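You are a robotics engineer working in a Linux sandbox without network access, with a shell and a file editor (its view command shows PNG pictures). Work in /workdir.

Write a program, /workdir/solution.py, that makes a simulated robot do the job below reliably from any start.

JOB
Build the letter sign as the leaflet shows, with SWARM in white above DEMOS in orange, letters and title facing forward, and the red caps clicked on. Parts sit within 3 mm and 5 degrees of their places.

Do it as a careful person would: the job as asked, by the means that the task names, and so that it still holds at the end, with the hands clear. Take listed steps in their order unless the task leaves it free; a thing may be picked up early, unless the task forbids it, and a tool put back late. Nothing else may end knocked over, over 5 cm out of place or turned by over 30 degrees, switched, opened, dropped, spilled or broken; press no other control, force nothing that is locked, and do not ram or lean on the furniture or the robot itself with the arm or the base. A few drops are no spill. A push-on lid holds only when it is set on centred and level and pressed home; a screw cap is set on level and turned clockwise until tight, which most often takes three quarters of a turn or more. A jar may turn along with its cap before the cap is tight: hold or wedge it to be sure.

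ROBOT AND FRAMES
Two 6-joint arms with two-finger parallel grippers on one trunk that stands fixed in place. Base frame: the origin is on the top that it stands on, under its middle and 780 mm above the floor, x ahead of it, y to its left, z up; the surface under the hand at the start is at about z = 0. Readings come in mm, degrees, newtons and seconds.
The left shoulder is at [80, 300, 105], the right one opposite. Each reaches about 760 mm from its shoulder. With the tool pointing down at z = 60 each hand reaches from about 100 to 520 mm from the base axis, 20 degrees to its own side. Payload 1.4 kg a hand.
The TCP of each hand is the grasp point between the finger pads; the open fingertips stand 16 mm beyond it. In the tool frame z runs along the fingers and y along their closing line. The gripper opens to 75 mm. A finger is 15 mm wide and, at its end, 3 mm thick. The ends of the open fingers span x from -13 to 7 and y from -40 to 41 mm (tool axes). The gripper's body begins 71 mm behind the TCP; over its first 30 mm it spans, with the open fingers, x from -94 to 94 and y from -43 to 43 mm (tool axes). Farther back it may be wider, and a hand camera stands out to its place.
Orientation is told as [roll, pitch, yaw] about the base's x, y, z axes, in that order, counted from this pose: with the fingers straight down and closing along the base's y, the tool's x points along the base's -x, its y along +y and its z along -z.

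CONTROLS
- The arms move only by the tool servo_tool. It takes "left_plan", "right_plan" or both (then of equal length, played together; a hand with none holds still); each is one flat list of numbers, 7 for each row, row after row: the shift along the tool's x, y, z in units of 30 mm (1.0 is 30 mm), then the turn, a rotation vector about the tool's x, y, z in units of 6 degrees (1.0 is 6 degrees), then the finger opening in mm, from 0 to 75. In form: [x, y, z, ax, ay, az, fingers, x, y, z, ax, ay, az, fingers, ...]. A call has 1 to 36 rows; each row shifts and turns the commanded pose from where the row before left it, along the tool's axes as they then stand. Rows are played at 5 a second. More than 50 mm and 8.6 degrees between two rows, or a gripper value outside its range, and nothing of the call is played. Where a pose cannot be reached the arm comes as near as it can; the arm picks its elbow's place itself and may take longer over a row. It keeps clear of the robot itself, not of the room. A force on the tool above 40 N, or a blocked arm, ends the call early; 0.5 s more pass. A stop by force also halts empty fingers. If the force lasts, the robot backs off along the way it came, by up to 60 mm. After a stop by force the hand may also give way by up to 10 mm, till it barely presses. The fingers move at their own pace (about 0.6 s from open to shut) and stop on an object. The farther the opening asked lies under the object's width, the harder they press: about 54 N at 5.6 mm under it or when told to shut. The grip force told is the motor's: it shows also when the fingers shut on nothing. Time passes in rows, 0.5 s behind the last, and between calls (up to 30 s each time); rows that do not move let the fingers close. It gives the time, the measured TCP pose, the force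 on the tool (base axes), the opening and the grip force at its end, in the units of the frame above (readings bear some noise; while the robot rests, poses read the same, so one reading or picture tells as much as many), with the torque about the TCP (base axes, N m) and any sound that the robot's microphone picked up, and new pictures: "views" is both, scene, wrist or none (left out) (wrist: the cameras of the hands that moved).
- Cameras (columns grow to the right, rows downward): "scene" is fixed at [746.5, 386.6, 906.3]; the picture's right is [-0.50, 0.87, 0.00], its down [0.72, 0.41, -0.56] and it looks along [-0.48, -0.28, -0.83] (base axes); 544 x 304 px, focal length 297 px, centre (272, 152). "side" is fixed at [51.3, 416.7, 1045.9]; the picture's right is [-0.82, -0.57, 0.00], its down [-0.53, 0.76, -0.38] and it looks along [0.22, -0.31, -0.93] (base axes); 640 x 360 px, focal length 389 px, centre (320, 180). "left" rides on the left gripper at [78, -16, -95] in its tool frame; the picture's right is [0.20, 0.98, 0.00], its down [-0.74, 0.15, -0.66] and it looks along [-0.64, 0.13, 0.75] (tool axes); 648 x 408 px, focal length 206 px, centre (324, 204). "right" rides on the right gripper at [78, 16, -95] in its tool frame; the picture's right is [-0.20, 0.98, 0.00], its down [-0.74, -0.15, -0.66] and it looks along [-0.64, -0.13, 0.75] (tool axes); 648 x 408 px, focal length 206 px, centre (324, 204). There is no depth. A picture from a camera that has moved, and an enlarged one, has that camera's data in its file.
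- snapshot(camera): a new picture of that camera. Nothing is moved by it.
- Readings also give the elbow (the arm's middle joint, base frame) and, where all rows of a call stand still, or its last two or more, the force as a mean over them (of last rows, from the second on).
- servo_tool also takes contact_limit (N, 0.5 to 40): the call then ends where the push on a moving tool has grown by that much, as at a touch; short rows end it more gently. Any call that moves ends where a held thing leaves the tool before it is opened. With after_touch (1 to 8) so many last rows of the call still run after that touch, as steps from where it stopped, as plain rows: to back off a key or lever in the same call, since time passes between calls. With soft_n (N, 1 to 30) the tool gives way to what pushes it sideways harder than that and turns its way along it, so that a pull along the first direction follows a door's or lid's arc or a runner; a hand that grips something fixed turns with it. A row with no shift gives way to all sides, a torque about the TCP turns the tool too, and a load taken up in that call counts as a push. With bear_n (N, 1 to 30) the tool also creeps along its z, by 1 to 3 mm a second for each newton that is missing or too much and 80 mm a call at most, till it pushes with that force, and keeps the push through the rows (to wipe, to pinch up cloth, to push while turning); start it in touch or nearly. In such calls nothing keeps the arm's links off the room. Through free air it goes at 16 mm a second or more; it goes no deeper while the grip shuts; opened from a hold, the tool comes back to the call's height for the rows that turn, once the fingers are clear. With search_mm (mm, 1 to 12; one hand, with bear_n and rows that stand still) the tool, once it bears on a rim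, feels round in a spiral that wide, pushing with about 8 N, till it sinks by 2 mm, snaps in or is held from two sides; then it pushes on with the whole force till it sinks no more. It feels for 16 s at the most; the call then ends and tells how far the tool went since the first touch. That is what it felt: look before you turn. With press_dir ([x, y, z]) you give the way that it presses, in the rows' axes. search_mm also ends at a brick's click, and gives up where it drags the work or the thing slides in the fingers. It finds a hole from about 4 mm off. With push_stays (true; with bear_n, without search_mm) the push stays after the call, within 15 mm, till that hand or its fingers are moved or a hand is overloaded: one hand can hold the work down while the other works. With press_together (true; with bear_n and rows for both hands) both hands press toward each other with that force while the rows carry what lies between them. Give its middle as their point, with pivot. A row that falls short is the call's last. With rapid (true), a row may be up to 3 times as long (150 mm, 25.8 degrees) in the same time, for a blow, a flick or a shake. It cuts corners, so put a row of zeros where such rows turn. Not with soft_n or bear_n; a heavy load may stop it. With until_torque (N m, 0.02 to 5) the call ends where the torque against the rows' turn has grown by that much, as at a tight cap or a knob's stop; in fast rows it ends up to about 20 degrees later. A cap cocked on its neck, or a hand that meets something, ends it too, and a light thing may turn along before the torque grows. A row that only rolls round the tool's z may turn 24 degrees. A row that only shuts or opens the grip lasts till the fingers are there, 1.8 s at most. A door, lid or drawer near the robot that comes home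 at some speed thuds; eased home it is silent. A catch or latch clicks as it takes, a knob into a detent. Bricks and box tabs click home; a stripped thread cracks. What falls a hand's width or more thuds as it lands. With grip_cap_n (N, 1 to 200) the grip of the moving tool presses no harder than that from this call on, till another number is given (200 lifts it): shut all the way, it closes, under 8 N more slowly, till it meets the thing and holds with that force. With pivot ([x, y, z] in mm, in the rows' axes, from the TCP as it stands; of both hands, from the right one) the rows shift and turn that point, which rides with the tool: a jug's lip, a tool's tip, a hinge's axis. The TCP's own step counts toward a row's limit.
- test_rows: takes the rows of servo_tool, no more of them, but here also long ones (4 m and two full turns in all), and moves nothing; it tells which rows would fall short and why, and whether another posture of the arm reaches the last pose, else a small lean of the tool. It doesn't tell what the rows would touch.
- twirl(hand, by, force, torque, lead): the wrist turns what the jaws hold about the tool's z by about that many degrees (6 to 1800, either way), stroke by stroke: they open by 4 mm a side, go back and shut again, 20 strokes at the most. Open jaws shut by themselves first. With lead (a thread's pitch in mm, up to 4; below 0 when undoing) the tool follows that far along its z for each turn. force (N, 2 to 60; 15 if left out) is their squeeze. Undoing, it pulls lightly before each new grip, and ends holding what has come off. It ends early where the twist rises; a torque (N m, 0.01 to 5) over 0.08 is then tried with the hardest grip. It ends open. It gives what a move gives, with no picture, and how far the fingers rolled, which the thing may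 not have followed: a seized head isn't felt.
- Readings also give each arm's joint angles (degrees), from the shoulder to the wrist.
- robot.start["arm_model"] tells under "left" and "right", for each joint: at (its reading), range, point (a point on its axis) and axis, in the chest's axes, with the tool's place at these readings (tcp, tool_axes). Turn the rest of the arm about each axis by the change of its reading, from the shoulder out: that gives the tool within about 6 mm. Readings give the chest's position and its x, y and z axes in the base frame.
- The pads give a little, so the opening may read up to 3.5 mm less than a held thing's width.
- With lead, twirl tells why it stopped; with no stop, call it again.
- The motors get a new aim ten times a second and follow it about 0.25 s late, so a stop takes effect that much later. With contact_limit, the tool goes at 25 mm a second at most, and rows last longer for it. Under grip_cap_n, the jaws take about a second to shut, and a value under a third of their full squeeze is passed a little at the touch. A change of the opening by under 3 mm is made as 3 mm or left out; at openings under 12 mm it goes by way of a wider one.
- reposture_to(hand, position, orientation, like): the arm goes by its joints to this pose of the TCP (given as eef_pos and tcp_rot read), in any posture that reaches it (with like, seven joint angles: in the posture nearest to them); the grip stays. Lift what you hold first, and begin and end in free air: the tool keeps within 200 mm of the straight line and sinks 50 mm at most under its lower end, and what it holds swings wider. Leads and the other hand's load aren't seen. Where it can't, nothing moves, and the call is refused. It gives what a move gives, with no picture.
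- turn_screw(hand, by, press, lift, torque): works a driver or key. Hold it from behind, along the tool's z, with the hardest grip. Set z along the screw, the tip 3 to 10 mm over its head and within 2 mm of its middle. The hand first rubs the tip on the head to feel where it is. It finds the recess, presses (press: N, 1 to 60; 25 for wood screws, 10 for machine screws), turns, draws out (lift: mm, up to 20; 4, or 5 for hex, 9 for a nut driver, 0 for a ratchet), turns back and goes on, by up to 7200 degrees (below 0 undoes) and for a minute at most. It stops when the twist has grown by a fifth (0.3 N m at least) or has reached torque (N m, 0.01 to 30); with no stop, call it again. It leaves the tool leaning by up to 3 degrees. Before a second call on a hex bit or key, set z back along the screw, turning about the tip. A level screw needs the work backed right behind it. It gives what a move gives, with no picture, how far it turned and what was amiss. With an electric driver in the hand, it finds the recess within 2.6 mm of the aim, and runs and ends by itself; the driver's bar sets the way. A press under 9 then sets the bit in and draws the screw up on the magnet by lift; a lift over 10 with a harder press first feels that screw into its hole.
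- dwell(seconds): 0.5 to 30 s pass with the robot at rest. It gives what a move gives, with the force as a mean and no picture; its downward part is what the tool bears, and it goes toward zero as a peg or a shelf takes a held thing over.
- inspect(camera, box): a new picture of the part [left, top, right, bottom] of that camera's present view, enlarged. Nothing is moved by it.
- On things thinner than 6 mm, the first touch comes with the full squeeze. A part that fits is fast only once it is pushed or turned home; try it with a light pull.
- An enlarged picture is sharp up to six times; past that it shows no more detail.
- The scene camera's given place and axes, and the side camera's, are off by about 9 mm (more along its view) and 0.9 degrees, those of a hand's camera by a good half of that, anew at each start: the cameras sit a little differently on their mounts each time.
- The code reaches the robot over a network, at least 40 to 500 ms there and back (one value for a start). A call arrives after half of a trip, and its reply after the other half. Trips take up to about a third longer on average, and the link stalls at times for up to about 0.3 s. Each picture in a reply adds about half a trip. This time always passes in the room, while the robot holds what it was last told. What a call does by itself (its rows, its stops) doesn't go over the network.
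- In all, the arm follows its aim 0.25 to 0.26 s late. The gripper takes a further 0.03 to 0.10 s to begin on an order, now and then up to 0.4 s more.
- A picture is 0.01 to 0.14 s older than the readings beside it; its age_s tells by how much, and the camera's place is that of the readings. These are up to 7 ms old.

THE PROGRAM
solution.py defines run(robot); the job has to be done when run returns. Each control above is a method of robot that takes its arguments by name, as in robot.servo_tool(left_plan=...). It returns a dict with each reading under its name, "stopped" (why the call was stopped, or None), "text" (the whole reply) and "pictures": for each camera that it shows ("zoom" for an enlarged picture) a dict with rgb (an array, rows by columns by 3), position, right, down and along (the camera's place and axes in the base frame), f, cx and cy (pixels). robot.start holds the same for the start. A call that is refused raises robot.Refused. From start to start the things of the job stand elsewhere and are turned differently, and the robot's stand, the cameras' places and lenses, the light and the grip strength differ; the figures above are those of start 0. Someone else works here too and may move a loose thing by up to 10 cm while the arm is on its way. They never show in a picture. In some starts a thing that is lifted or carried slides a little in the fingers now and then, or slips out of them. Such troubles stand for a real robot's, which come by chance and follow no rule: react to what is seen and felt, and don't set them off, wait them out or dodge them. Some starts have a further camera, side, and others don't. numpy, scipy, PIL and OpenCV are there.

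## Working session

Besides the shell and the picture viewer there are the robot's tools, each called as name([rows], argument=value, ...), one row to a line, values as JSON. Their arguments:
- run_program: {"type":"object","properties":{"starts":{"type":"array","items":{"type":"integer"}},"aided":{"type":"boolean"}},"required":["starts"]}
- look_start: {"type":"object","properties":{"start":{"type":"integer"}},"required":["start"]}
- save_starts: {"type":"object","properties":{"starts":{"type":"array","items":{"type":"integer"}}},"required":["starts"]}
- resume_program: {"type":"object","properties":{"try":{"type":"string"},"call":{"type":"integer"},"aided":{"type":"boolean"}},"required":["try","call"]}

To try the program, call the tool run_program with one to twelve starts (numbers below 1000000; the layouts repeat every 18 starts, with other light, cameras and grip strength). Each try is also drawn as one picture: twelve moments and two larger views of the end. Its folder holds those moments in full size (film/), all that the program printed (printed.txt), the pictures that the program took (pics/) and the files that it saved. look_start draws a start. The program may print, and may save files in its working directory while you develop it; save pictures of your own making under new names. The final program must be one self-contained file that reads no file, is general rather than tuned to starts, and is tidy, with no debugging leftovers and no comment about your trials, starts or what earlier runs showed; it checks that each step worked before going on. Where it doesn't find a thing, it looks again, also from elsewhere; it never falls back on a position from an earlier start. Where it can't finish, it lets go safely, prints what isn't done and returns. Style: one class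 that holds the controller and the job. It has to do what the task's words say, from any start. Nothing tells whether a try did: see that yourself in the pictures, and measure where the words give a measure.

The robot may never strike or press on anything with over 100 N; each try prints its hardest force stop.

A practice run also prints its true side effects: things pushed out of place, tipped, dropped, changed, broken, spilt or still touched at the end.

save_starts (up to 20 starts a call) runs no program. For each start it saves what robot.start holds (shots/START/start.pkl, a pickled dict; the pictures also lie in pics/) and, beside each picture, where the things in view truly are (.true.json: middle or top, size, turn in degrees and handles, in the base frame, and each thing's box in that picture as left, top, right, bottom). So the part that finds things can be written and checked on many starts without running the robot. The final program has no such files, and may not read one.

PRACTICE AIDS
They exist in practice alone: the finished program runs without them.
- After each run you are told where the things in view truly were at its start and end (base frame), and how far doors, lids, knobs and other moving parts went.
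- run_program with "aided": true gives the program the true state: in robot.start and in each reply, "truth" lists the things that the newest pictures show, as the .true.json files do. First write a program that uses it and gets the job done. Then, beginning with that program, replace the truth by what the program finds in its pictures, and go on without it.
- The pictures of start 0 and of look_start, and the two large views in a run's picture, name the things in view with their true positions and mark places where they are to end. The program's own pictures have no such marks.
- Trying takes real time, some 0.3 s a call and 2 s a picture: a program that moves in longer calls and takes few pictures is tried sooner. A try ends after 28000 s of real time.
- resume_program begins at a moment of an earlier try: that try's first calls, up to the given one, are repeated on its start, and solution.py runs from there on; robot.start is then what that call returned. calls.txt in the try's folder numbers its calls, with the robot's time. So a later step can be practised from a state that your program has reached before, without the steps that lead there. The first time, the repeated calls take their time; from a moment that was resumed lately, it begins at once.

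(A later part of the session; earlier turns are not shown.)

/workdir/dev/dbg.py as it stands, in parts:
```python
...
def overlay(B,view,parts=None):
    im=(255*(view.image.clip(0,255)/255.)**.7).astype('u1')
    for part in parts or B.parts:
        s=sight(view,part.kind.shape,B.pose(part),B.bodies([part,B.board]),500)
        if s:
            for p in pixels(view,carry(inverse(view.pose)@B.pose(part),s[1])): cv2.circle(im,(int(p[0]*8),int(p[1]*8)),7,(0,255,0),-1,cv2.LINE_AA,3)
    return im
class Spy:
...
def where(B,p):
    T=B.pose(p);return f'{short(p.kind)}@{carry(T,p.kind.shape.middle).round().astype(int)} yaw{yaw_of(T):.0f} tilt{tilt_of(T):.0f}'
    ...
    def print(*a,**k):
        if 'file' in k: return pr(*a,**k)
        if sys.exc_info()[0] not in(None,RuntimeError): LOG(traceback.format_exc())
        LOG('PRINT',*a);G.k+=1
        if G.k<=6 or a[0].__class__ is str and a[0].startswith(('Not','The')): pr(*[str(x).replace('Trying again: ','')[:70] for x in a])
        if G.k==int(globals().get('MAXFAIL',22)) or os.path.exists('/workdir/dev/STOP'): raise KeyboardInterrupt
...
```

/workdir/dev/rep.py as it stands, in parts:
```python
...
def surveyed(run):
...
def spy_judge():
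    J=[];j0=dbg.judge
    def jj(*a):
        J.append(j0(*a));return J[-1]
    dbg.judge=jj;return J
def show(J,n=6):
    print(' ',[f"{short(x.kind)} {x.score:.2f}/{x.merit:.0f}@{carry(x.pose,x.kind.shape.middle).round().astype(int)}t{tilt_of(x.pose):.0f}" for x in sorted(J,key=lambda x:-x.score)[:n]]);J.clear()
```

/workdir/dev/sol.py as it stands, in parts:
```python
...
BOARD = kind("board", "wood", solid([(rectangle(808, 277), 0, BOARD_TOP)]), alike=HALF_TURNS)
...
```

```bash
cd /workdir/runs; head -120 029_start42/log.txt | cut -c1-220; cat ../dev/rep.py; cat ../dev/mo.py
```

```text
[0 0s]  REJOIN 
[1 2s]  REJOIN 
[3 5s]  travel left [-12  -8   0 -14 -15   0] [310 204 226] err [-0.2  0.2 -0.3  0.2  0.4 -0.3]
[5 7s]  travel left [-35   0  -8 -12   0  40] [293 102 224] err [ 0.  -0.3  0.5 -0.2 -0.1 -0.1]
[7 10s]  travel left [  8 -22   5 -22   0   0] [311 337 263] err [-0.2 -0.4  0.5 -0.1  0.8  0.1]
[7 10s]  REJOIN [ 0.   0.7  0.5  0.2 -0.2 -0.1]
[9 13s]  travel right [ 12  -8   0 -14  15   0] [ 309 -203  226] err [ 0.2  0.  -0.2  0.5 -0.4  0.1]
[11 15s]  travel right [ 35   0  -8 -12   0 -40] [ 293 -101  223] err [ 0.1  0.1  0.5 -0.4  0.1  0.1]
[13 18s]  travel right [ 26 -15  16 -13  16 -21] [ 217 -153  183] err [-0.1  0.1 -0.   0.2 -0.  -0.3]
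[15 20s]  travel right [ 30   2  -6 -10   8 -40] [ 288 -113  212] err [-0.1 -0.3  0.3  0.   0.4  0.4]
[17 23s]  travel right [ 48  16 -12 -13  29 -55] [212  34 198] err [ 0.1  0.2 -0.2  0.3 -0.3  0.3]
[19 25s]  travel right [ 38  17 -12 -28  33 -75] [304  52 213] err [ 0.   0.4 -0.2  0.2 -0.1  0.2]
[21 30s]  travel right [ 60 -34  27 -10 -18 -54] [ 151 -175  174] err [-0.8 -0.   0.1 -0.3  0.6  0.9]
[23 34s]  travel right [  26   10   -8  -17  -30 -101] [ 423 -172  185] err [-0.2  0.2 -0.4  0.2  0.3  0.5]
[25 38s]  travel right [ 69  26 -30 -20  -2 -97] [201 165 201] err [-0.1  1.  -1.4  0.3 -0.2 -0.2]
[27 43s]  travel right [ -8 -22   5 -22   0   0] [ 314 -337  266] err [-0.4  0.4 -0.5 -0.   0.3  0. ]
[27 43s]  REJOIN [ 0.5  0.  -0.4 -0.3 -0.8 -0.4]
[29 46s]  travel left [-14 -14  12 -10  -9 -17] [260 235 189] err [ 0.1  0.2 -0.2  0.2 -0.   0. ]
[31 50s]  travel left [-58  13 -15 -19   9  42] [257 -21 195] err [-0.   0.1  0.2 -0.1  0.  -0.1]
[33 53s]  travel left [-56 -33  27 -23  -1  42] [147 115 186] err [ 0.1 -0.5  0.2 -0.2  0.2 -0. ]
[35 56s]  travel left [-49  12 -11 -20  -2  73] [274 -22 187] err [ 0.1  0.2 -0.3  0.2  0.2 -0.5]
[37 58s]  travel left [-62  26 -32 -12  -4  84] [ 218 -117  204] err [ 0.1 -0.1  0.4 -0.3  0.1 -0.3]
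[39 62s]  travel left [ -2   0   8 -18 -30  55] [336 175 190] err [-0.   0.1 -0.2  0.2  0.2  0.3]
[41 65s]  travel left [-37  42 -50 -15 -35  89] [ 377 -107  224] err [-0.  -0.5  1.5 -0.2  0.  -0.2]
[42 65s] IDENT rail@[394 -19  14] yaw90 tilt0 -> rail@[394 -19  14] yaw90 tilt0 [1, 2, 3] rail 349/0.69 rail 120/0.50 rail 99/0.48
[42 65s] IDENT rail@[462 -19  14] yaw90 tilt0 -> rail@[463 -19   8] yaw90 tilt0 [1, 2, 3] rail 306/0.65 rail 113/0.49 rail 111/0.49
[42 65s] IDENT base@[227   9  28] yaw95 tilt0 -> base@[226   9  28] yaw95 tilt0 [1, 2, 3] base 193/0.56 base -203/0.23
[42 65s] FOUND 18 missing ['cap', 'riser', 'riser'] cpu 31
[43 96s]  travel left [-15   0  17 -12  22  87] [304 253 114] err [-0.1  0.  -0.4  0.5 -0.2 -0.2]
[51 102s]  travel left [  8 -23  34 -37  -8   7] [296 304 133] err [-0.2  0.2 -0.6  0.3  0.2  0.4]
[58 108s]  travel left [-61  32 -18 -40  -1  80] [ 262 -174  108] err [-0.1  0.4 -0.7  0.5 -0.  -0.1]
[63 114s]  travel left [-41 -35  40 -19  41  97] [246 237 146] err [ 0.1 -0.2 -0.1 -0.1 -0.1 -0. ]
[70 119s]  travel left [  8 -22   5 -22   0   0] [313 336 264] err [ 0.4  0.2  0.4 -0.2 -0.2  0. ]
[70 119s]  REJOIN [ 0.2 -0.7  0.6 -0.4  0.2  0.1]
[72 123s]  travel right [ 14  14  13 -13   0 -46] [ 286 -213   81] err [ 0.1 -0.1  0.6 -0.4 -0.3 -0.2]
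[77 130s]  travel right [ -66   -3   43  -48   42 -107] [ 296 -477   88] err [-0.1 -0.4  0.6 -0.2 -0.   0.1]
[82 137s]  travel right [ -8 -22   5 -22   0   0] [ 309 -337  263] err [-0.1  0.1  0.  -0.2  0.3 -0.3]
[82 137s]  REJOIN [ 0.   0.3 -0.6 -0.3 -0.4 -0.4]
[84 141s]  travel left [ 22  19   4  -8 -23 -49] [317 369  90] err [-0.   0.3 -0.1  0.3 -0.   0.2]
[91 147s]  travel left [-30   3  18 -30  12 -96] [382 203 118] err [ 0.   0.1 -0.2  0.2 -0.2  0.3]
[96 151s]  travel left [-16  13   3 -26 -10 -95] [425 208 110] err [ 0.3  0.1  0.2  0.   0.1 -0.1]
[100 157s]  travel left [  8 -22   5 -22   0   0] [311 333 267] err [-0.5  0.   0.1  0.2  0.3  0.2]
[100 157s]  REJOIN [ 0.3 -0.6 -0.2  0.6 -0.7  0.5]
[102 160s]  travel right [-45 -33  36 -25  23  63] [ 216 -418  140] err [ 0.3 -0.5  0.2 -0.3 -0.4 -0.6]
[107 166s]  travel right [ 23   6  14 -17   2 109] [ 359 -214  104] err [ 0.2  0.2 -0.1 -0.1 -0.1 -0.4]
[110 166s] IDENT oD@[298 230  33] yaw-86 tilt0 -> oD@[299 230  33] yaw-86 tilt0 [27, 37, 61] oD 126/0.62 oO -26/0.36 oO -34/0.34
[110 166s] IDENT oM@[229 315  33] yaw77 tilt0 -> oM@[229 315  33] yaw77 tilt0 [20, 57] oM 149/0.77 oM 149/0.77 oD -11/0.37
[110 166s] IDENT oO@[ 282 -350   33] yaw21 tilt0 -> oO@[ 283 -350   33] yaw-159 tilt0 [33, 47] oO 52/0.53 oO 49/0.52 oS -32/0.32
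[110 166s] IDENT cap@[425 276  15] yaw-1 tilt0 -> cap@[425 276  15] yaw3 tilt0 [21, 28, 58] cap 37/0.63 cap 36/0.63 cap 6/0.42
[110 166s] IDENT cap@[329 380  15] yaw5 tilt0 -> cap@[329 380  15] yaw4 tilt0 [22, 29, 51] cap 46/0.69 cap 46/0.69 cap 17/0.47
[110 166s] IDENT cap@[444 237  14] yaw4 tilt1 -> cap@[443 237  14] yaw8 tilt0 [23, 52, 59] cap 34/0.64 cap 32/0.63 cap -0/0.40
[110 166s] IDENT wW@[335 305  33] yaw75 tilt0 -> wW@[335 305  33] yaw-105 tilt0 [30, 38, 53] wW 205/0.74 wW 204/0.74 wA -4/0.39
[110 166s] IDENT wA@[ 370 -308   32] yaw11 tilt0 -> wA@[ 370 -308   33] yaw11 tilt0 [34, 43, 48] wA 138/0.63 wA 134/0.63 wR -89/0.24
[110 166s] IDENT wR@[236 252  33] yaw-28 tilt0 -> wR@[237 252  33] yaw-28 tilt0 [24, 39, 54] wR 96/0.52 wS -43/0.28 wA -48/0.29
[110 166s] IDENT wS@[ 311 -264   33] yaw-90 tilt0 -> wS@[ 311 -264   33] yaw-90 tilt0 [35, 64, 68] wS 111/0.59 wS 44/0.47 wR -20/0.37
[110 166s] IDENT wM@[383 311  33] yaw90 tilt0 -> wM@[383 311  33] yaw90 tilt0 [31, 40, 55] wM 188/0.73 wM 185/0.72 wA -48/0.29
[110 166s] IDENT oS@[367 210  33] yaw-34 tilt0 -> oS@[368 210  33] yaw-34 tilt0 [25, 41, 62] oS 120/0.60 oS 39/0.46 oO -17/0.37
[110 166s] IDENT oE@[ 201 -334   32] yaw-44 tilt12 -> oE@[ 201 -334   32] yaw-44 tilt12 [44, 65, 69] oE 168/0.68 oE 56/0.49 oD -34/0.34
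[110 166s] IDENT title@[ 215 -260   21] yaw-15 tilt0 -> title@[ 215 -260   20] yaw-16 tilt0 [45, 49, 66] title 371/0.53 title -3/0.51
[110 166s] SEAT 1 title cpu 38
[110 166s] SEARCH riser None
[111 174s]  travel right [ 63  28 -35 -11   4 105] [303 102 200] err [ 0.  -0.6  1.4 -0.6  0.1  0.1]
[113 176s]  travel right [ 54  16 -15 -12 -11 103] [356 -24 194] err [ 0.1  0.1 -0.2  0.1  0.2  0.1]
[115 181s]  travel right [-13 -36  23  -9  15  50] [ 212 -329  199] err [-0.  -0.  -0.6  0.3 -0.2  0.1]
[117 184s]  travel right [ 52 -16   3 -10  -6 -30] [ 203 -116  235] err [ 0.3  0.6 -0.5  0.2 -0.1 -0.2]
[119 188s]  travel right [ 69  26 -30 -20  -2 -97] [201 160 195] err [-0.1  0.1  0.1 -0.  -0.2  0.2]
[121 192s]  travel right [ 42 -37  18 -13  -4 -59] [ 179 -164  237] err [ 0.2 -0.1 -0.6  0.3 -0.3 -0.4]
[123 195s]  travel right [ 46 -16  10 -20  26 -52] [163 -49 241] err [ 0.3  0.1 -0.1  0.4 -0.3 -0.3]
[125 198s]  travel right [ 40  21 -16 -23  43 -44] [273  53 204] err [-0.1 -0.  -0.  -0.3 -0.4  0.2]
[127 202s]  travel right [-11  -9   9 -13  12 -52] [ 313 -282  194] err [ 0.1 -0.3  0.6 -0.3  0.4 -0.1]
[129 206s]  travel right [ -51  -13   19  -22   31 -107] [ 324 -429  210] err [-0.1 -0.  -0.3  0.4 -0.4  0.1]
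[131 211s]  travel right [ 43  23 -17 -33  34 -99] [309 112 212] err [-0.1 -0.5  1.  -0.4  0.2 -0.1]
[133 215s]  travel right [ 61   9  -9 -45  -4 -56] [268 111 232] err [-0.2  0.5 -0.4  0.7  0.5 -0.3]
[135 221s]  travel right [ 38  36 -27 -21 -20 -46] [429 -43 104] err [ 0.   0.  -0.2 -0.2  0.2  0. ]
[139 226s]  travel right [ 42  30 -11 -49  25  63] [418  62  89] err [ 0.1  0.1 -0.2  0.1 -0.3 -0.4]
[142 230s]  travel right [ 13  -8  30 -71  18  66] [ 453 -196  153] err [ 0.   0.4 -0.5  0.7 -0.  -0.1]
[145 235s]  travel right [ -8 -22   5 -22   0   0] [ 308 -339  263] err [-0.2  0.1 -0.2  0.1 -0.1  0.2]
[145 235s]  REJOIN [ 0.7 -0.4  0.2  0.1  0.1 -0. ]
[147 238s]  travel left [-19   1  18 -57  21 -28] [443 250 153] err [ 0.  -0.3  0.1  0.3 -0.3  0.2]
[149 238s] IDENT riser@[424  86  18] yaw180 tilt90 -> DROPPED [83, 86, 90] riser -85/0.13
[149 238s] IDENT riser@[ 424 -147   18] yaw180 tilt90 -> DROPPED [84, 88] riser -64/0.13
[150 244s]  travel left [  8 -22   5 -22   0   0] [311 334 266] err [-0.2 -0.6  0.8 -0.6  0.3  0.1]
[150 244s]  REJOIN [-0.2 -0.7 -0.   0.3 -0.2 -0.4]
[152 248s]  travel right [-50 -20  11  -8  13 -29] [ 222 -409  213] err [-0.2  0.3  0.1 -0.2  0.   0.2]
[154 250s]  travel right [-54  -5   5 -12  15 -36] [ 257 -460  196] err [ 0.1 -0.1  0.1  0.4 -0.3  0.1]
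[156 255s]  travel right [-42 -12  14 -12 -29  49] [ 146 -526  216] err [ 0.1 -0.1  0.3 -0.4  0.  -0.1]
[158 262s]  travel right [ 35 -25  19 -15   2  79] [ 270 -205  206] err [-0.2 -0.2  0.   0.1  0.1 -0.1]
[160 267s]  travel right [ 43 -23  20 -18  27 -45] [140 -89 212] err [ 0.3  0.5 -0.3  0.1 -0.3 -0. ]
[162 271s]  travel right [ 15  -3   2  -9   4 -74] [ 310 -176  196] err [ 0.1 -0.  -0.  -0.   0.4 -0. ]
[164 276s]  travel right [ 33 -25  14 -15   9 -71] [ 215 -126  232] err [-0.4  0.2 -0.3  0.5  0.1  0.3]
[166 279s]  travel right [ 19 -37  24 -16  30 -33] [ 172 -154  223] err [ 0.4 -0.4  0.3 -0.2 -0.4 -0.5]
[168 284s]  travel right [ 65 -35  19 -17 -13  45] [ 209 -161  239] err [-0.1  0.2  0.3 -0.7  0.2  0. ]
[170 288s]  travel right [ 57 -31  33 -13   4  54] [ 177 -187  145] err [-0.6  0.3  0.1 -0.2 -0.1  0.3]
[173 292s]  travel right [ 55 -36  30 -25 -22  25] [ 235 -201  198] err [-0.4 -0.3  0.2 -0.2  0.6  0.8]
[175 292s] IDENT riser@[ 166 -157   97] yaw-175 tilt89 -> DROPPED [101, 103] riser -84/0.16
[176 296s]  travel right [ 49 -13  12 -28   1 -10] [244 -82 194] err [ 0.1  0.1 -0.   0.  -0.3 -0. ]
[178 299s]  travel right [ 30   2  -6 -10   8 -40] [ 292 -117  209] err [-0.1  0.3 -0.2  0.  -0.1  0.3]
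[180 302s]  travel right [ 60 -32  13  -9  -5 -75] [ 139 -119  245] err [ 0.2  0.2 -0.5  0.2  0.1  0.2]
[182 308s]  travel right [ 38  17 -12 -28  33 -75] [304  50 204] err [ 0.  -0.   0.5  0.1 -0.2  0.2]
[184 313s]  travel right [ -65  -14   23  -24   30 -106] [ 281 -484  191] err [ 0.6  0.1 -0.3 -0.1 -0.2 -0.5]
[186 316s]  travel right [ -24    2   -7  -20  -20 -105] [ 399 -463  234] err [-0.3  0.3 -0.5  0.2  0.5  0. ]
[188 321s]  travel right [ 43  23 -17 -33  34 -99] [311 113 215] err [-0.2 -0.2  0.1  0.  -0.1 -0.2]
[190 324s]  travel right [ 52   5  -9 -12   1 -91] [239   4 215] err [-0.2  0.1  0.  -0.2  0.1  0.1]
[192 328s]  travel right [  17   12  -16  -13  -33 -103] [ 453 -232  219] err [ 0.3  0.3 -0.7  0.  -0.1 -0. ]
[194 332s]  travel right [  73   29  -45  -11   -5 -108] [184 170 247] err [-0.1 -0.5  0.9  0.1 -0.4  0.1]
[196 337s]  travel right [-13 -36  23  -9  15  50] [ 210 -328  198] err [ 0.4  0.1 -0.5  0.7 -0.4 -0.4]
[198 340s]  travel right [-36 -22  16 -11  -4  33] [ 192 -439  199] err [ 0.3  0.2 -0.3  0.6  0.1 -0.1]
[200 348s]  travel right [ 52  31 -14 -45  -2  71] [411  74 103] err [-0.1 -0.2 -0.3  0.3  0.2 -0.1]
[203 352s]  travel right [ 35  23  -9 -34  37 108] [412  23 133] err [-0.1 -0.1 -0.5  0.5 -0.   0. ]
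[206 358s]  travel right [ -8 -22   5 -22   0   0] [ 309 -337  264] err [ 0.1  0.1 -0.3  0.   0.1 -0.1]
[206 358s]  REJOIN [ 0.5  0.2 -0.7  0.8 -0.8 -0.1]
[208 361s]  travel left [ -6   8   8 -37   7  -8] [414 292 116] err [ 0.1  0.4 -0.1 -0.1 -0.1  0. ]
[210 361s] IDENT riser@[425 108  18] yaw180 tilt90 -> DROPPED [117, 119, 121] riser -78/0.15
[211 368s]  travel left [  8 -22   5 -22   0   0] [312 335 266] err [-0.1  0.2  0.1 -0.1  0.3 -0. ]
[211 368s]  REJOIN [-0.5 -0.7  0.8  0.3 -0.4 -0.1]
[213 372s]  travel right [-59 -34  29 -32  21 -33] [ 234 -432  202] err [-0.  -0.3  0.2  0.  -0.   0.3]
[215 375s]  travel right [-76 -29  19 -10  19  14] [ 135 -443  198] err [-0.1  0.3  0.4 -0.6  0.  -0.3]
[217 380s]  travel right [ -50  -23   16  -11  -34 -110] [ 168 -513  215] err [-0.2  0.3  0.1 -0.3  0.6  0.3]
[219 386s]  travel right [ -50  -23   16  -11  -34 -110] [ 167 -511  217] err [-0.1 -0.1  0.   0.1  0.5 -0.1]
[221 390s]  travel right [-56 -29  21 -10   4  -7] [ 154 -417  188] err [ 0.1 -0.5  0.1  0.3 -0.2 -0.3]
from dbg import *
import dbg,json,glob
class Fake:
    Refused=KeyError
    def __init__(s,start): s.start=start
def load_views(B,run,nos):
    d=f'/workdir/runs/{run}/';fs=sorted(glob.glob(d+'pics/*zoom*.png'),key=lambda f:int(f.split('/')[-1].split('_')[0]));L={int(l.split()[0]):l.split() for l in open(d+'views.txt')};views=[]
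    for n in nos:
        j=json.load(open(fs[n-1][:-4]+'.json'));j['rgb']=cv2.imread(fs[n-1])[...,::-1];l=L[n];arm=B.arms[l[1]=='right']
        v=open_view(j,arm=arm,joints=np.array(l[3:],float),mount=arm.lens.mount,opening=float(l[2]));v.image*=arm.gains;mask_hand(v);B.revisit(v);v.no=n;views.append(v)
    return views
def surveyed(run):
    s=int(run.split('start')[1]);import os
    B=SignBuilder(Fake(pickle.load(open(f'/workdir/shots/{s%18}/start.pkl','rb'))))
    n=sum(1 for l in open(f'/workdir/runs/{run}/log.txt').read().split('IDENT')[0].split('\n') if 'travel' in l and '-22   5 -22   0   0' not in l)
    views=load_views(B,run,range(1,n+1))
    for arm in B.arms:
        own=[v for v in views if v.arm is arm];arm.lens.mount,arm.gains=find_mount(own),white_balance(own)
        for v in own: v.mount,v.image=arm.lens.mount,v.image*arm.gains;mask_hand(v)
    B.half_width=590;B.find_large_parts(views);return B,views
def spy_judge():
    J=[];j0=dbg.judge
    def jj(*a):
        J.append(j0(*a));return J[-1]
    dbg.judge=jj;return J
def show(J,n=6):
    print(' ',[f"{short(x.kind)} {x.score:.2f}/{x.merit:.0f}@{carry(x.pose,x.kind.shape.middle).round().astype(int)}t{tilt_of(x.pose):.0f}" for x in sorted(J,key=lambda x:-x.score)[:n]]);J.clear()
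import sys,cv2,numpy as np,glob
# mo.py rundir cols scale names...
d=glob.glob(f'/workdir/runs/{sys.argv[1]}*')[0];cols=int(sys.argv[2]);sc=float(sys.argv[3]);ims=[]
for n in sys.argv[4:]:
    im=cv2.imread(f'{d}/o{int(n):03d}.jpg') if n.isdigit() else cv2.imread(glob.glob(f'{d}/{n}')[0])
    if im is None: im=np.zeros((408,648,3),'u1')
    im=cv2.resize(im,(int(648*sc),int(408*sc)),interpolation=cv2.INTER_AREA);cv2.putText(im,n[-14:],(4,14),0,.5,(0,0,255),1);ims.append(im)
while len(ims)%cols: ims.append(ims[0]*0)
cv2.imwrite('/workdir/v/a.png',np.vstack([np.hstack(ims[i:i+cols]) for i in range(0,len(ims),cols)]))
```

View /workdir/runs/029_start42/film.png

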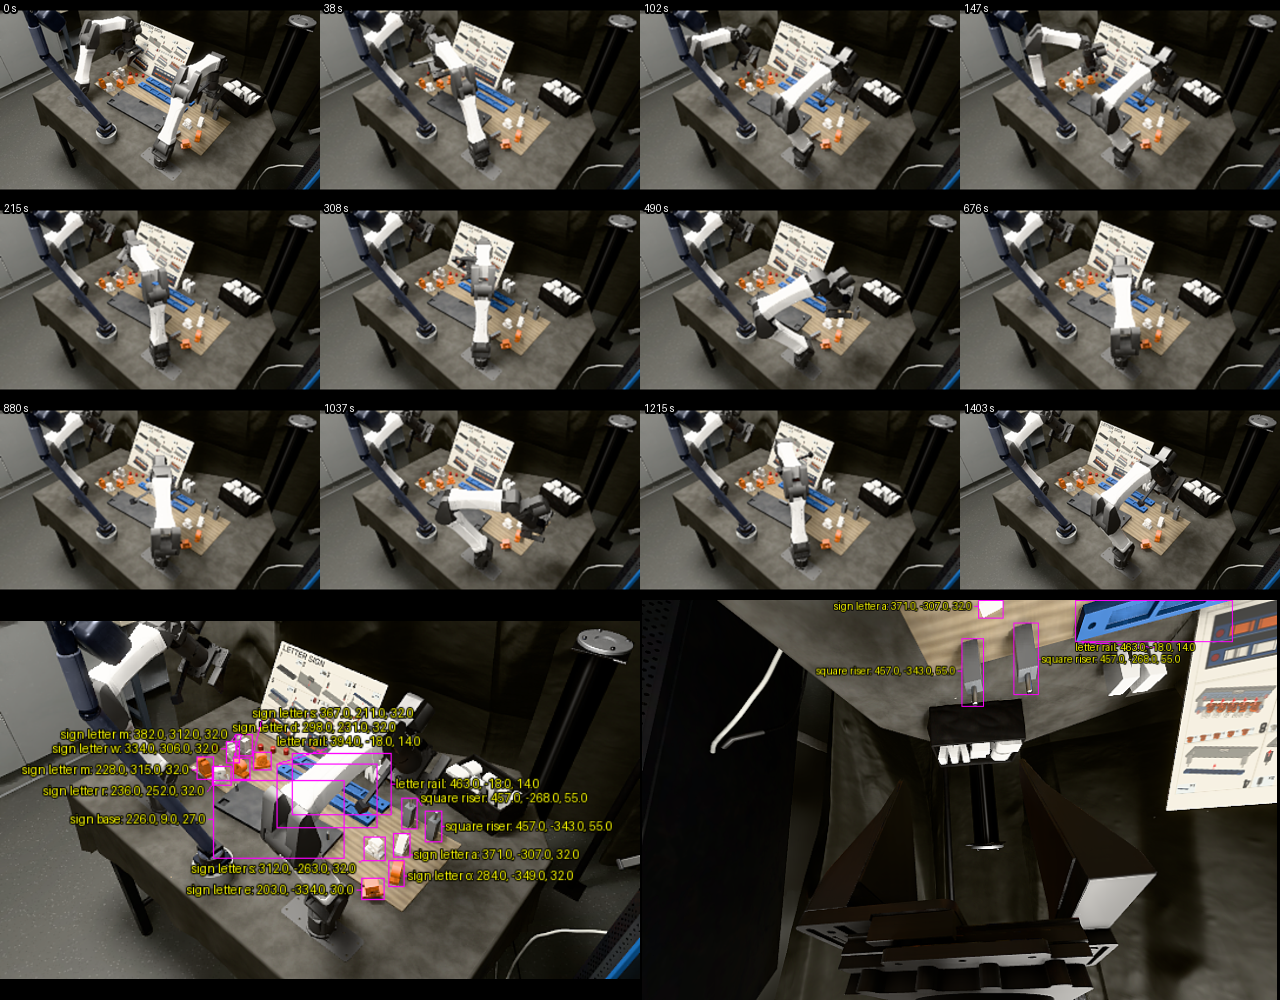

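```bash
cd /workdir/dev; cat > t40.py <<'EOF'
from rep import *
import sys
J=spy_judge()
B,views=surveyed(sys.argv[1])
for p in B.parts: print(where(B,p))
b=[x for x in J if x.kind is BOARD];show(b,12)
print(B.site)
ims=[overlay(B,views[i],[B.board]) for i in (0,1,2,3,5,9,11,13,16)]
cv2.imwrite('/workdir/v/a.png',np.vstack([np.hstack(ims[i:i+3]) for i in (0,3,6)])[...,::-1])
EOF
time python3 t40.py 029_start42
```

```text
rail@[395 -20  14] yaw90 tilt0
rail@[463 -20  14] yaw90 tilt0
board@[352 -14   3] yaw90 tilt0
base@[226   8  26] yaw95 tilt3
  ['board 0.18/-152@[352 -13   2]t0', 'board 0.12/-222@[352 -46   3]t0', 'board 0.10/-162@[304 -11   3]t0', 'board 0.09/-265@[358 -44   3]t0', 'board 0.08/-216@[321 -16   3]t0', 'board 0.07/-212@[314 -12   3]t0', 'board 0.07/-220@[332 -47   3]t0']
[[ -0.     1.    -0.   351.68]
 [ -1.    -0.    -0.   -13.95]
 [ -0.     0.     1.     0.34]
 [  0.     0.     0.     1.  ]]
real	0m8.712s
user	0m7.929s
sys	0m0.256s
```

View /workdir/v/a.png

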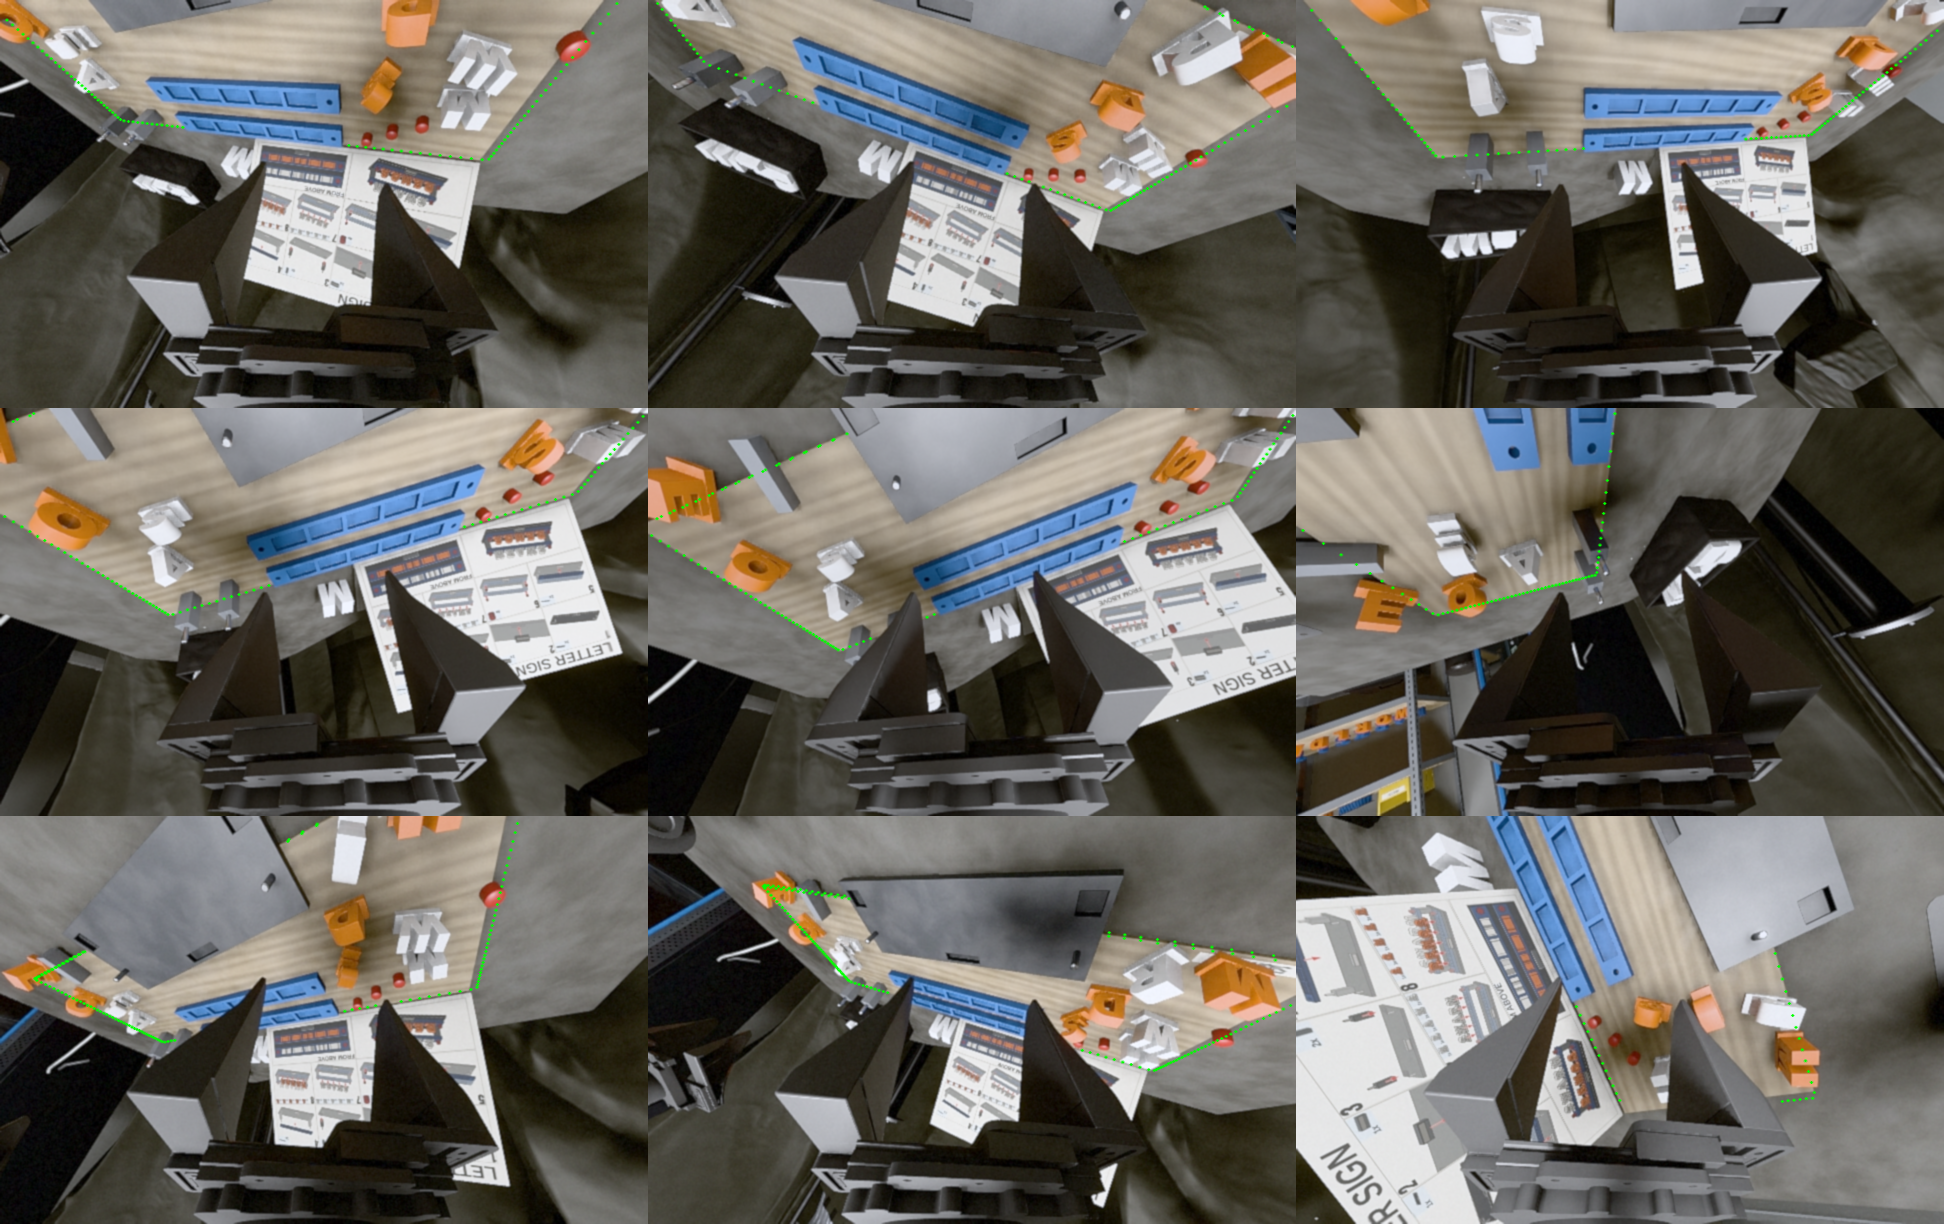

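```bash
cd /workdir/runs; sed -n '/SEAT 18/,$p' 029_start49/log.txt | cut -c1-420 | head -48; echo; grep -A14 "GRASP orange O" 027_start31/log.txt | cut -c1-220 | head -60
```

```text
[635 958s] SEAT 18 orange O cpu 80
[635 958s] GRASP orange O oO@[ 173 -264   13] yaw-82 tilt89 right cost 22.5 w50.0 lean 19 at [ 0. 15.  3.]
[636 972s]  travel left [  8 -22   5 -22   0   0] [311 340 269] err [ 0.1 -0.5  0.1  0.2  0.4 -0.1]
[636 972s]  REJOIN [ 0.  -0.6  0.6 -0.6 -0.2 -0.4]
[638 976s]  travel right [12  2 22 -7  2 -2] [ 228 -256  114] err [-0.   0.1 -0.1 -0.1 -0.   0. ]
[639 976s]  see#265 f206 oO 0.63 d [-0.  -0.1  0.8 -0.1 -0.3  0.2] tool [-0.3 -0.2 -0.3 -0.1 -0.2  0. ] rail98 rail80 board51 base72 oM52 cap84 title66
[640 976s]  see#266 f628 oO 0.50 d [-0.1  0.1 -0.1 -0.   0.  -0. ] tool [-0.1 -0.   0.  -0.  -0.  -0. ] board86 base63
[640 976s]  miss 1.16
[641 980s]  glide [-17.2  -2.1 -46.3] err [ 3.   2.9 10. ] [-0.5 -1.9 -0.6] q [ 0.4 -1.8 -1.5  1.4  0.5  0.2] F [0.2, -1.8, 9.9] lead [-0.1 -0.  -0. ]
[642 980s]  see#267 f532 oO 0.58 d [ 0.7 -0.3  1.7  0.4  0.4  0.3] tool [-0.7  0.1 -0.5 -0.1  0.   0.1] board80 base63
[642 980s]  miss 3.70
[643 982s]  glide [ -6.   -3.6 -13. ] err [ 5.9  4.  10.7] [-1.1 -2.3 -0.3] q [-0.  -1.6 -2.1  1.3  1.   0.2] F [1.2, -1.7, 13.3] lead [-0.1 -0.  -0. ]
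[644 982s]  see#268 f524 oO 0.57 d [ 0.3 -0.2  0.2  0.3  0.   0.2] tool [-0.4  0.2 -0.3 -0.1  0.   0.1] board83 base64
[644 982s]  miss 4.99
[645 984s]  glide [ -6.7  -4.2 -11.8] err [ 6.9  4.7 10.7] [-1.5 -2.4 -0.4] q [-0.1 -1.5 -2.2  1.2  1.3  0.4] F [1.0, -3.4, 14.0] lead [-0.1 -0.  -0. ]
[646 984s]  see#269 f519 oO 0.54 d [-0.1 -0.1  0.3  0.1  0.   0.1] tool [-0.4 -0.  -0.2 -0.   0.   0. ] board84 base64
[647 984s]   STOPPED stopped in row 9 (right hand): the force on the tool passed its limit at 42 N (the readings are from after the stop); the commanded pose is now the measured one {'left_eef_pos': [310.1, 337.6, 265.5], 'left_force': [-0.5, -0.5, -0.5], 'left_moment': [0.02, -0.06, 0.03], 'left_finger_force': 0.1, 'right_eef_pos': [208.2, -249.4, 60.1], 'right_force': [-0.4, -1.1, 3.7], 'right_moment': [0.26, -0.35
[647 987s]  REJOIN [ 1.9  6.7  7.1 -6.4 -5.1 -2.3]
[648 988s] PRINT Trying again: stopped in row 9 (right hand): the force on the tool passed its limit at 42 N (the readings are from after the stop); the commanded pose is now the measured one
[649 990s]  glide [ 6.9 -1.8 31.2] err [-0.9  0.8 -1.7] [ 0.2 -0.2 -0.1] q [ 0.4 -0.3  0.6 -0.5 -0.1 -0.3] F [-0.1, 0.2, 0.0] lead [ 0.1 -0.1  0.2]
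[649 990s] GRASP orange O oO@[ 173 -264   12] yaw-82 tilt89 right cost 26.9 w50.0 lean 19 at [ 0. 15.  3.]
[650 1001s]  travel right [13  1 22 -7  2 -3] [ 225 -255  114] err [ 0.2  0.2 -0.   0.1  0.  -0. ]
[651 1001s]  see#270 f206 oO 0.61 d [-0.2 -0.1 -0.4  0.  -0.1  0.2] tool [ 0.3 -0.2 -0.1 -0.1 -0.2  0. ] rail98 rail81 board46 base72 oM73 cap87 title68
[652 1001s]  see#271 f633 oO 0.48 d [-0.   0.  -0.2  0.2 -0.  -0. ] tool [-0.1 -0.  -0.  -0.   0.  -0. ] board96 base63
[652 1001s]  miss 0.72
[653 1005s]  glide [-14.4  -2.5 -46.1] err [2.5 2.5 9. ] [-0.3 -1.6 -0.4] q [ 0.4 -1.5 -1.4  1.3  0.3 -0. ] F [1.2, -1.6, 9.3] lead [ 0.1 -0.2  0.3]
[654 1005s]  see#272 f532 oO 0.61 d [ 0.4 -0.2  1.5  0.2  0.2  0.1] tool [-0.5  0.  -0.4 -0.1  0.   0.1] board82 base65
[654 1005s]  miss 2.98
[655 1007s]  glide [ -5.   -3.1 -12. ] err [ 5.   3.5 10. ] [-1.  -1.9 -0.6] q [ 0.1 -1.4 -2.   1.4  0.8  0.5] F [0.5, -1.4, 12.8] lead [ 0.1 -0.2  0.3]
[656 1007s]  see#273 f523 oO 0.59 d [ 0.3 -0.1 -0.   0.1  0.1  0.1] tool [-0.2  0.2 -0.2 -0.1  0.   0.1] board82 base62
[656 1007s]  miss 4.03
[657 1009s]  glide [ -5.4  -3.7 -11. ] err [ 4.7  4.1 10.1] [-1.3 -2.  -0.6] q [ 0.  -1.6 -1.8  1.3  1.1  0.5] F [0.1, -1.7, 13.1] lead [ 0.1 -0.2  0.3]
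[658 1009s]  see#274 f522 oO 0.57 d [-0.  -0.1  0.5  0.1  0.2  0.1] tool [-0.3 -0.  -0.2 -0.  -0.   0.1] board79 base64
[659 1009s]   STOPPED stopped in row 9 (right hand): the force on the tool passed its limit at 41 N (the readings are from after the stop); the commanded pose is now the measured one {'left_eef_pos': [310.1, 337.5, 265.6], 'left_force': [0.0, 0.8, -0.7], 'left_moment': [0.0, 0.03, 0.01], 'left_finger_force': 0.1, 'right_eef_pos': [204.1, -250.5, 61.3], 'right_force': [0.0, -1.1, 6.9], 'right_moment': [0.38, -0.62, -0
[659 1012s]  REJOIN [ 1.5  6.4  7.1 -7.4 -4.6 -2.3]
[660 1013s] PRINT Trying again: stopped in row 9 (right hand): the force on the tool passed its limit at 41 N (the readings are from after the stop); the commanded pose is now the measured one
[661 1015s]  glide [ 7.1 -1.3 31.2] err [-0.7 -0.5 -0.3] [ 0.2  0.  -0.1] q [ 0.1 -0.1  0.2 -0.  -0.2 -0. ] F [0.2, 0.5, -1.1] lead [0.1 0.1 0. ]
[661 1015s] GRASP orange O oO@[ 173 -264   12] yaw-82 tilt90 right cost 31.0 w50.0 lean 18 at [ 0. 15.  3.]
[662 1026s]  travel right [13  0 24 -8  1 -3] [ 222 -256  110] err [ 0.   0.1  0.2 -0.2 -0.   0.1]
[663 1026s]  see#275 f206 oO 0.57 d [-0.2 -0.  -0.6  0.1 -0.2  0.2] tool [ 0.3 -0.2 -0.1 -0.1 -0.1 -0. ] rail82 board40 base75 oM74 cap88 title67
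[664 1026s]  see#276 f619 oO 0.55 d [-0.1  0.   0.8  0.1  0.1  0.1] tool [-0.1 -0.  -0.   0.   0.  -0. ] board95 base64
[664 1026s]  miss 1.06
[665 1029s]  glide [-13.6  -1.7 -41.7] err [2.5 1.5 8. ] [-0.3 -1.5 -0.3] q [ 0.2 -1.5 -1.2  1.1  0.2  0.1] F [-0.1, -1.2, 10.0] lead [0.1 0.1 0.2]
[666 1029s]  see#277 f528 oO 0.56 d [ 0.3 -0.   0.4 -0.   0.1  0.1] tool [-0.4  0.1 -0.2 -0.1 -0.   0.1] board82 base66
[666 1029s]  miss 1.59
[667 1029s]   STOPPED stopped in row 9 (right hand): the force on the tool passed its limit at 42 N (the readings are from after the stop); the commanded pose is now the measured one {'left_eef_pos': [310.1, 337.6, 265.6], 'left_force': [0.7, -1.7, -1.1], 'left_moment': [0.01, -0.01, 0.01], 'left_finger_force': 0.1, 'right_eef_pos': [198.3, -252.0, 62.3], 'right_force': [0.0, -0.2, 0.4], 'right_moment': [0.03, 0.04, 
[667 1032s]  REJOIN [ 1.1  6.2  6.8 -8.5 -4.5 -2.5]
[668 1034s] PRINT Trying again: stopped in row 9 (right hand): the force on the tool passed its limit at 42 N (the readings are from after the stop); the commanded pose is now the measured one

[701 955s] GRASP orange O oO@[ 173 -262   13] yaw-83 tilt88 right cost 22.5 w50.0 lean 20 at [ 0. 15.  3.]
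[702 970s]  travel left [  8 -22   5 -22   0   0] [311 341 269] err [-0.2 -0.2  0.  -0.   0.6  0.1]
[702 970s]  REJOIN [ 0.  -0.3  0.3 -0.5 -0.1 -0.6]
[704 974s]  travel right [12  3 22 -7  2 -3] [ 228 -254  113] err [ 0.3  0.1  0.  -0.4  0.1 -0.2]
[705 974s]  see#288 f206 oO 0.54 d [-0.1 -0.2  1.1 -0.3  0.5  0.1] tool [ 0.1 -0.2 -0.2 -0.  -0.2  0.1] rail95 rail76 board75 base79 oM59 cap83 title63
[706 974s]  see#289 f601 oO 0.58 d [-0.1 -0.   0.6  0.7  0.4  0.3] tool [-0.1 -0.  -0.  -0.   0.1 -0. ] board70 base62
[706 974s]  miss 3.64
[707 976s]  glide [-5.1 -0.9 -3.7] err [ 0.3 -0.1 -1. ] [-0.  -0.2  0.1] q [-0.1 -0.1  0.2 -0.3 -0.  -0. ] F [0.9, -0.3, 0.7] lead [-0.2 -0.2  0.3]
[708 976s]  see#290 f591 oO 0.46 d [-0.2  0.1 -0.2 -0.  -0.   0. ] tool [-0.1 -0.2  0.1 -0.  -0.   0. ] board75 base58
[708 976s]  miss 0.56
[709 976s]   STOPPED stopped in row 14 (right hand): the force on the tool passed its limit at 43 N (the readings are from after the stop); the commanded pose is now the measured one
[709 980s]  REJOIN [ 1.7  6.6  7.4 -7.8 -3.7 -2. ]
[710 981s] PRINT Trying again: stopped in row 14 (right hand): the force on the tool passed its limit at 43 N (the readings are from after the stop); the commanded pose is now the measured one
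[711 983s]  glide [ 7.8 -1.6 31. ] err [-1.3  1.  -1.2] [ 0.  -0.1 -0.1] q [ 0.4 -0.3  0.5 -0.4  0.  -0.2] F [-1.1, -0.6, -0.6] lead [ 0.2 -0.1  0.2]
[711 983s] GRASP orange O oO@[ 172 -263   13] yaw-82 tilt89 right cost 26.7 w50.0 lean 19 at [ 0. 15.  3.]
[712 995s]  travel right [12  2 22 -7  2 -3] [ 224 -254  113] err [ 0.2 -0.4  0.5 -0.3  0.1 -0.1]
[713 995s]  see#291 f206 oO 0.58 d [-0.2 -0.4  0.1 -0.2 -0.1  0.1] tool [ 0.1 -0.4 -0.5 -0.  -0.1  0.1] rail98 rail76 board69 base76 oM55 cap83 title60
[714 995s]  see#292 f605 oO 0.44 d [-0.   0.1 -0.1 -0.1  0.   0.1] tool [-0.1 -0.   0.  -0.  -0.  -0. ] board73 base59
[714 995s]  miss 1.37
[715 995s]   STOPPED stopped in row 15 (right hand): the force on the tool passed its limit at 44 N (the readings are from after the stop); the commanded pose is now the measured one
[715 999s]  REJOIN [ 1.7  6.5  7.7 -8.5 -4.3 -2.4]
[716 1000s] PRINT Trying again: stopped in row 15 (right hand): the force on the tool passed its limit at 44 N (the readings are from after the stop); the commanded pose is now the measured one
[717 1002s]  glide [ 8.1 -1.4 30.9] err [-1.2  0.2 -0.2] [-0.1  0.4  0.1] q [ 0.   0.1  0.1  0.2  0.1 -0.1] F [-0.4, 0.0, -0.4] lead [ 0.2 -0.   0. ]
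[717 1002s] GRASP orange O oO@[ 172 -263   13] yaw-82 tilt89 right cost 30.6 w50.0 lean 19 at [ 0. 15.  3.]
[718 1014s]  travel right [12  2 22 -7  2 -3] [ 225 -254  113] err [ 0.3 -0.1  0.3 -0.2  0.1 -0. ]
[719 1014s]  see#293 f206 oO 0.56 d [-0.7  0.1  1.1 -0.3  0.1  0.1] tool [-0.6 -0.7 -0.3 -0.  -0.2  0.1] rail97 rail75 board48 base77 oM28 cap79 title57
[720 1014s]  see#294 f605 oO 0.54 d [-0.1  0.   0.5  0.8  0.2  0.2] tool [-0.1 -0.  -0.  -0.   0.  -0. ] board72 base58
[720 1014s]  miss 1.77
[721 1018s]  glide [-30.4  -5.4 -86. ] err [0.6 1.2 2. ] [ 0.2 -1.  -0.2] q [ 0.5 -1.1  0.   0.  -0.1 -0.3] F [-0.1, -0.1, 0.5] lead [ 0.1 -0.3 -0.2]
[722 1020s]  glide [-0.6 -1.2 -2. ] err [-1.   0.8 -0.3] [ 0.   0.2 -0.3] q [ 0.3  0.1  0.1  0.   0.1 -0. ] F [-1.3, -0.5, 1.0] lead [ 0.3 -0.4 -0.1]
[724 1022s]  fingers 0 -> 49.2 60.0
[725 1024s]  glide [ 0.  0. 48.] err [-0.9  0.1 -0.5] [ 0.   0.1 -0. ] q [ 0.1 -0.1  0.2 -0.1  0.  -0.1] F [-0.3, 0.5, -0.9] lead [ 0.4 -0.4 -0.1]
[725 1024s] PLACE stage [ 348. -347.   18.] tilt 89 lean 20
[726 1033s]  travel right [  5  18  17 -26 -16  55] [ 346 -349   48] err [ 0.2  0.1  0.1  0.   0.  -0.1]
[727 1033s]  see#295 f206 oO -1.00 d [ 0.  0.  0. -0. -0.  0.] tool [-0.2 -0.2  0.   0.   0.   0.1] rail97 board26 base51
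[728 1033s]  see#296 f384 oO 0.58 d [ 0.3  0.7 -0.9  0.7  0.1  0.3] tool [ 0.  0. -0.  0.  0.  0.] board16
[729 1035s]  glide [ -0.   -1.2 -11.8] err [ 2.   0.8 -0.6] [ 0.  -0.2  0. ] q [ 0.1  0.3 -0.4 -0.   0.1 -0.1] F [-0.5, 0.5, 0.1] lead [ 0.1 -0.6  0.1]
[730 1036s]  glide [-2.  -0.8 -5.4] err [ 1.2 -0.3  1.4] [ 0.2  0.2 -0. ] q [ 0.1  0.1 -0.4  0.3 -0.3 -0. ] F [-0.5, -0.6, 1.9] lead [-0.1 -0.6 -0.1]
--
[734 1041s] GRASP orange O oO@[ 336 -370   19] yaw-30 tilt89 right cost 13.1 w50.0 lean 41 at [ 0. 12. 19.]
[735 1058s]  travel right [-49  14  33 -34  39 -64] [ 328 -383   57] err [-0.1  0.2 -0.   0.1 -0.1  0.5]
[736 1058s]  see#297 f206 oO 0.55 d [-0.1  0.4  2.2  1.1  0.5 -1. ] tool [-0.2  0.6  0.5 -0.2 -0.1  0. ] rail65 board54 base48 riser61 cap82
[737 1058s]  see#298 f489 oO 0.58 d [ 0.1 -0.1 -0.1  0.7 -0.2  0. ] tool [-0.2  0.2 -0.3 -0.   0.   0. ] board64
[737 1058s]  miss 2.11
[738 1060s]  glide [ 1.5 -0.3 -3.9] err [-0.8  0.6 -0. ] [-0.  -0.   0.2] q [-0.1 -0.2  0.3 -0.1 -0.  -0.1] F [-0.2, 1.3, 0.7] lead [ 0.4 -0.6  0.3]
[739 1060s]  see#299 f481 oO 0.57 d [ 0.4 -0.1  0.1  0.3 -0.1 -0. ] tool [ 0.  -0.1 -0.2  0.  -0.  -0. ] board96
[739 1060s]  miss 1.43
[740 1062s]  glide [ 11.2  17.3 -23.1] err [ 0.  -0.3  0.3] [ 0.  -0.  -0.2] q [-0.   0.  -0.1  0.2 -0.1  0.2] F [1.4, -0.4, 1.2] lead [ 0.3 -0.5  0.3]
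[742 1065s]  fingers 0 -> 49.0 59.9
[743 1066s]  glide [ 0.  0. 16.] err [ 0.4 -0.3  0.5] [0.1 0.1 0.2] q [ 0.   0.1 -0.3  0.3  0.  -0. ] F [-0.4, 0.4, -1.5] lead [ 0.3 -0.4  0.2]
[743 1066s] PLACE stage [ 335. -370.    9.] tilt 12 lean 36
[744 1078s]  travel right [-28 -11  47 -58  30  54] [ 328 -374   40] err [ 0.1  0.2  0.   0.  -0.1 -0.1]
[745 1078s]  see#300 f206 oO -1.00 d [ 0.  0.  0. -0.  0. -0.] tool [ 0.4  0.2  0.1 -0.1  0.2  0.1] rail75 rail74 board41 base63 wM71 riser64 oS44 cap74 wR68 cap61
[746 1078s]  see#301 f408 oO 0.57 d [-0.1  0.5  0.2  1.  -0.1 -0.2] tool [-0.   0.1  0.  -0.   0.   0. ] board30 base59
--
[752 1086s] GRASP orange O oO@[ 336 -370   33] yaw120 tilt0 right cost 0.8 w21.8 lean 0 at [ 0.  0. 44.]
[753 1090s]  travel right [-22   8  14 -24   1 -36] [ 335 -370   90] err [ 0.1 -0.3  0.3 -0.1 -0.1  0.2]
[754 1090s]  see#302 f206 oO 0.61 d [ 0.   3.2  0.1  1.5  0.1 -2.4] tool [-0.   0.3  0.  -0.1  0.  -0. ] board17
[755 1090s]  see#303 f508 oO 0.52 d [-0.1  0.1 -0.2  0.1 -0.1  0.1] tool [-0.4 -0.2 -0.3  0.  -0.1  0. ] board90
[755 1090s]  miss 0.97
```

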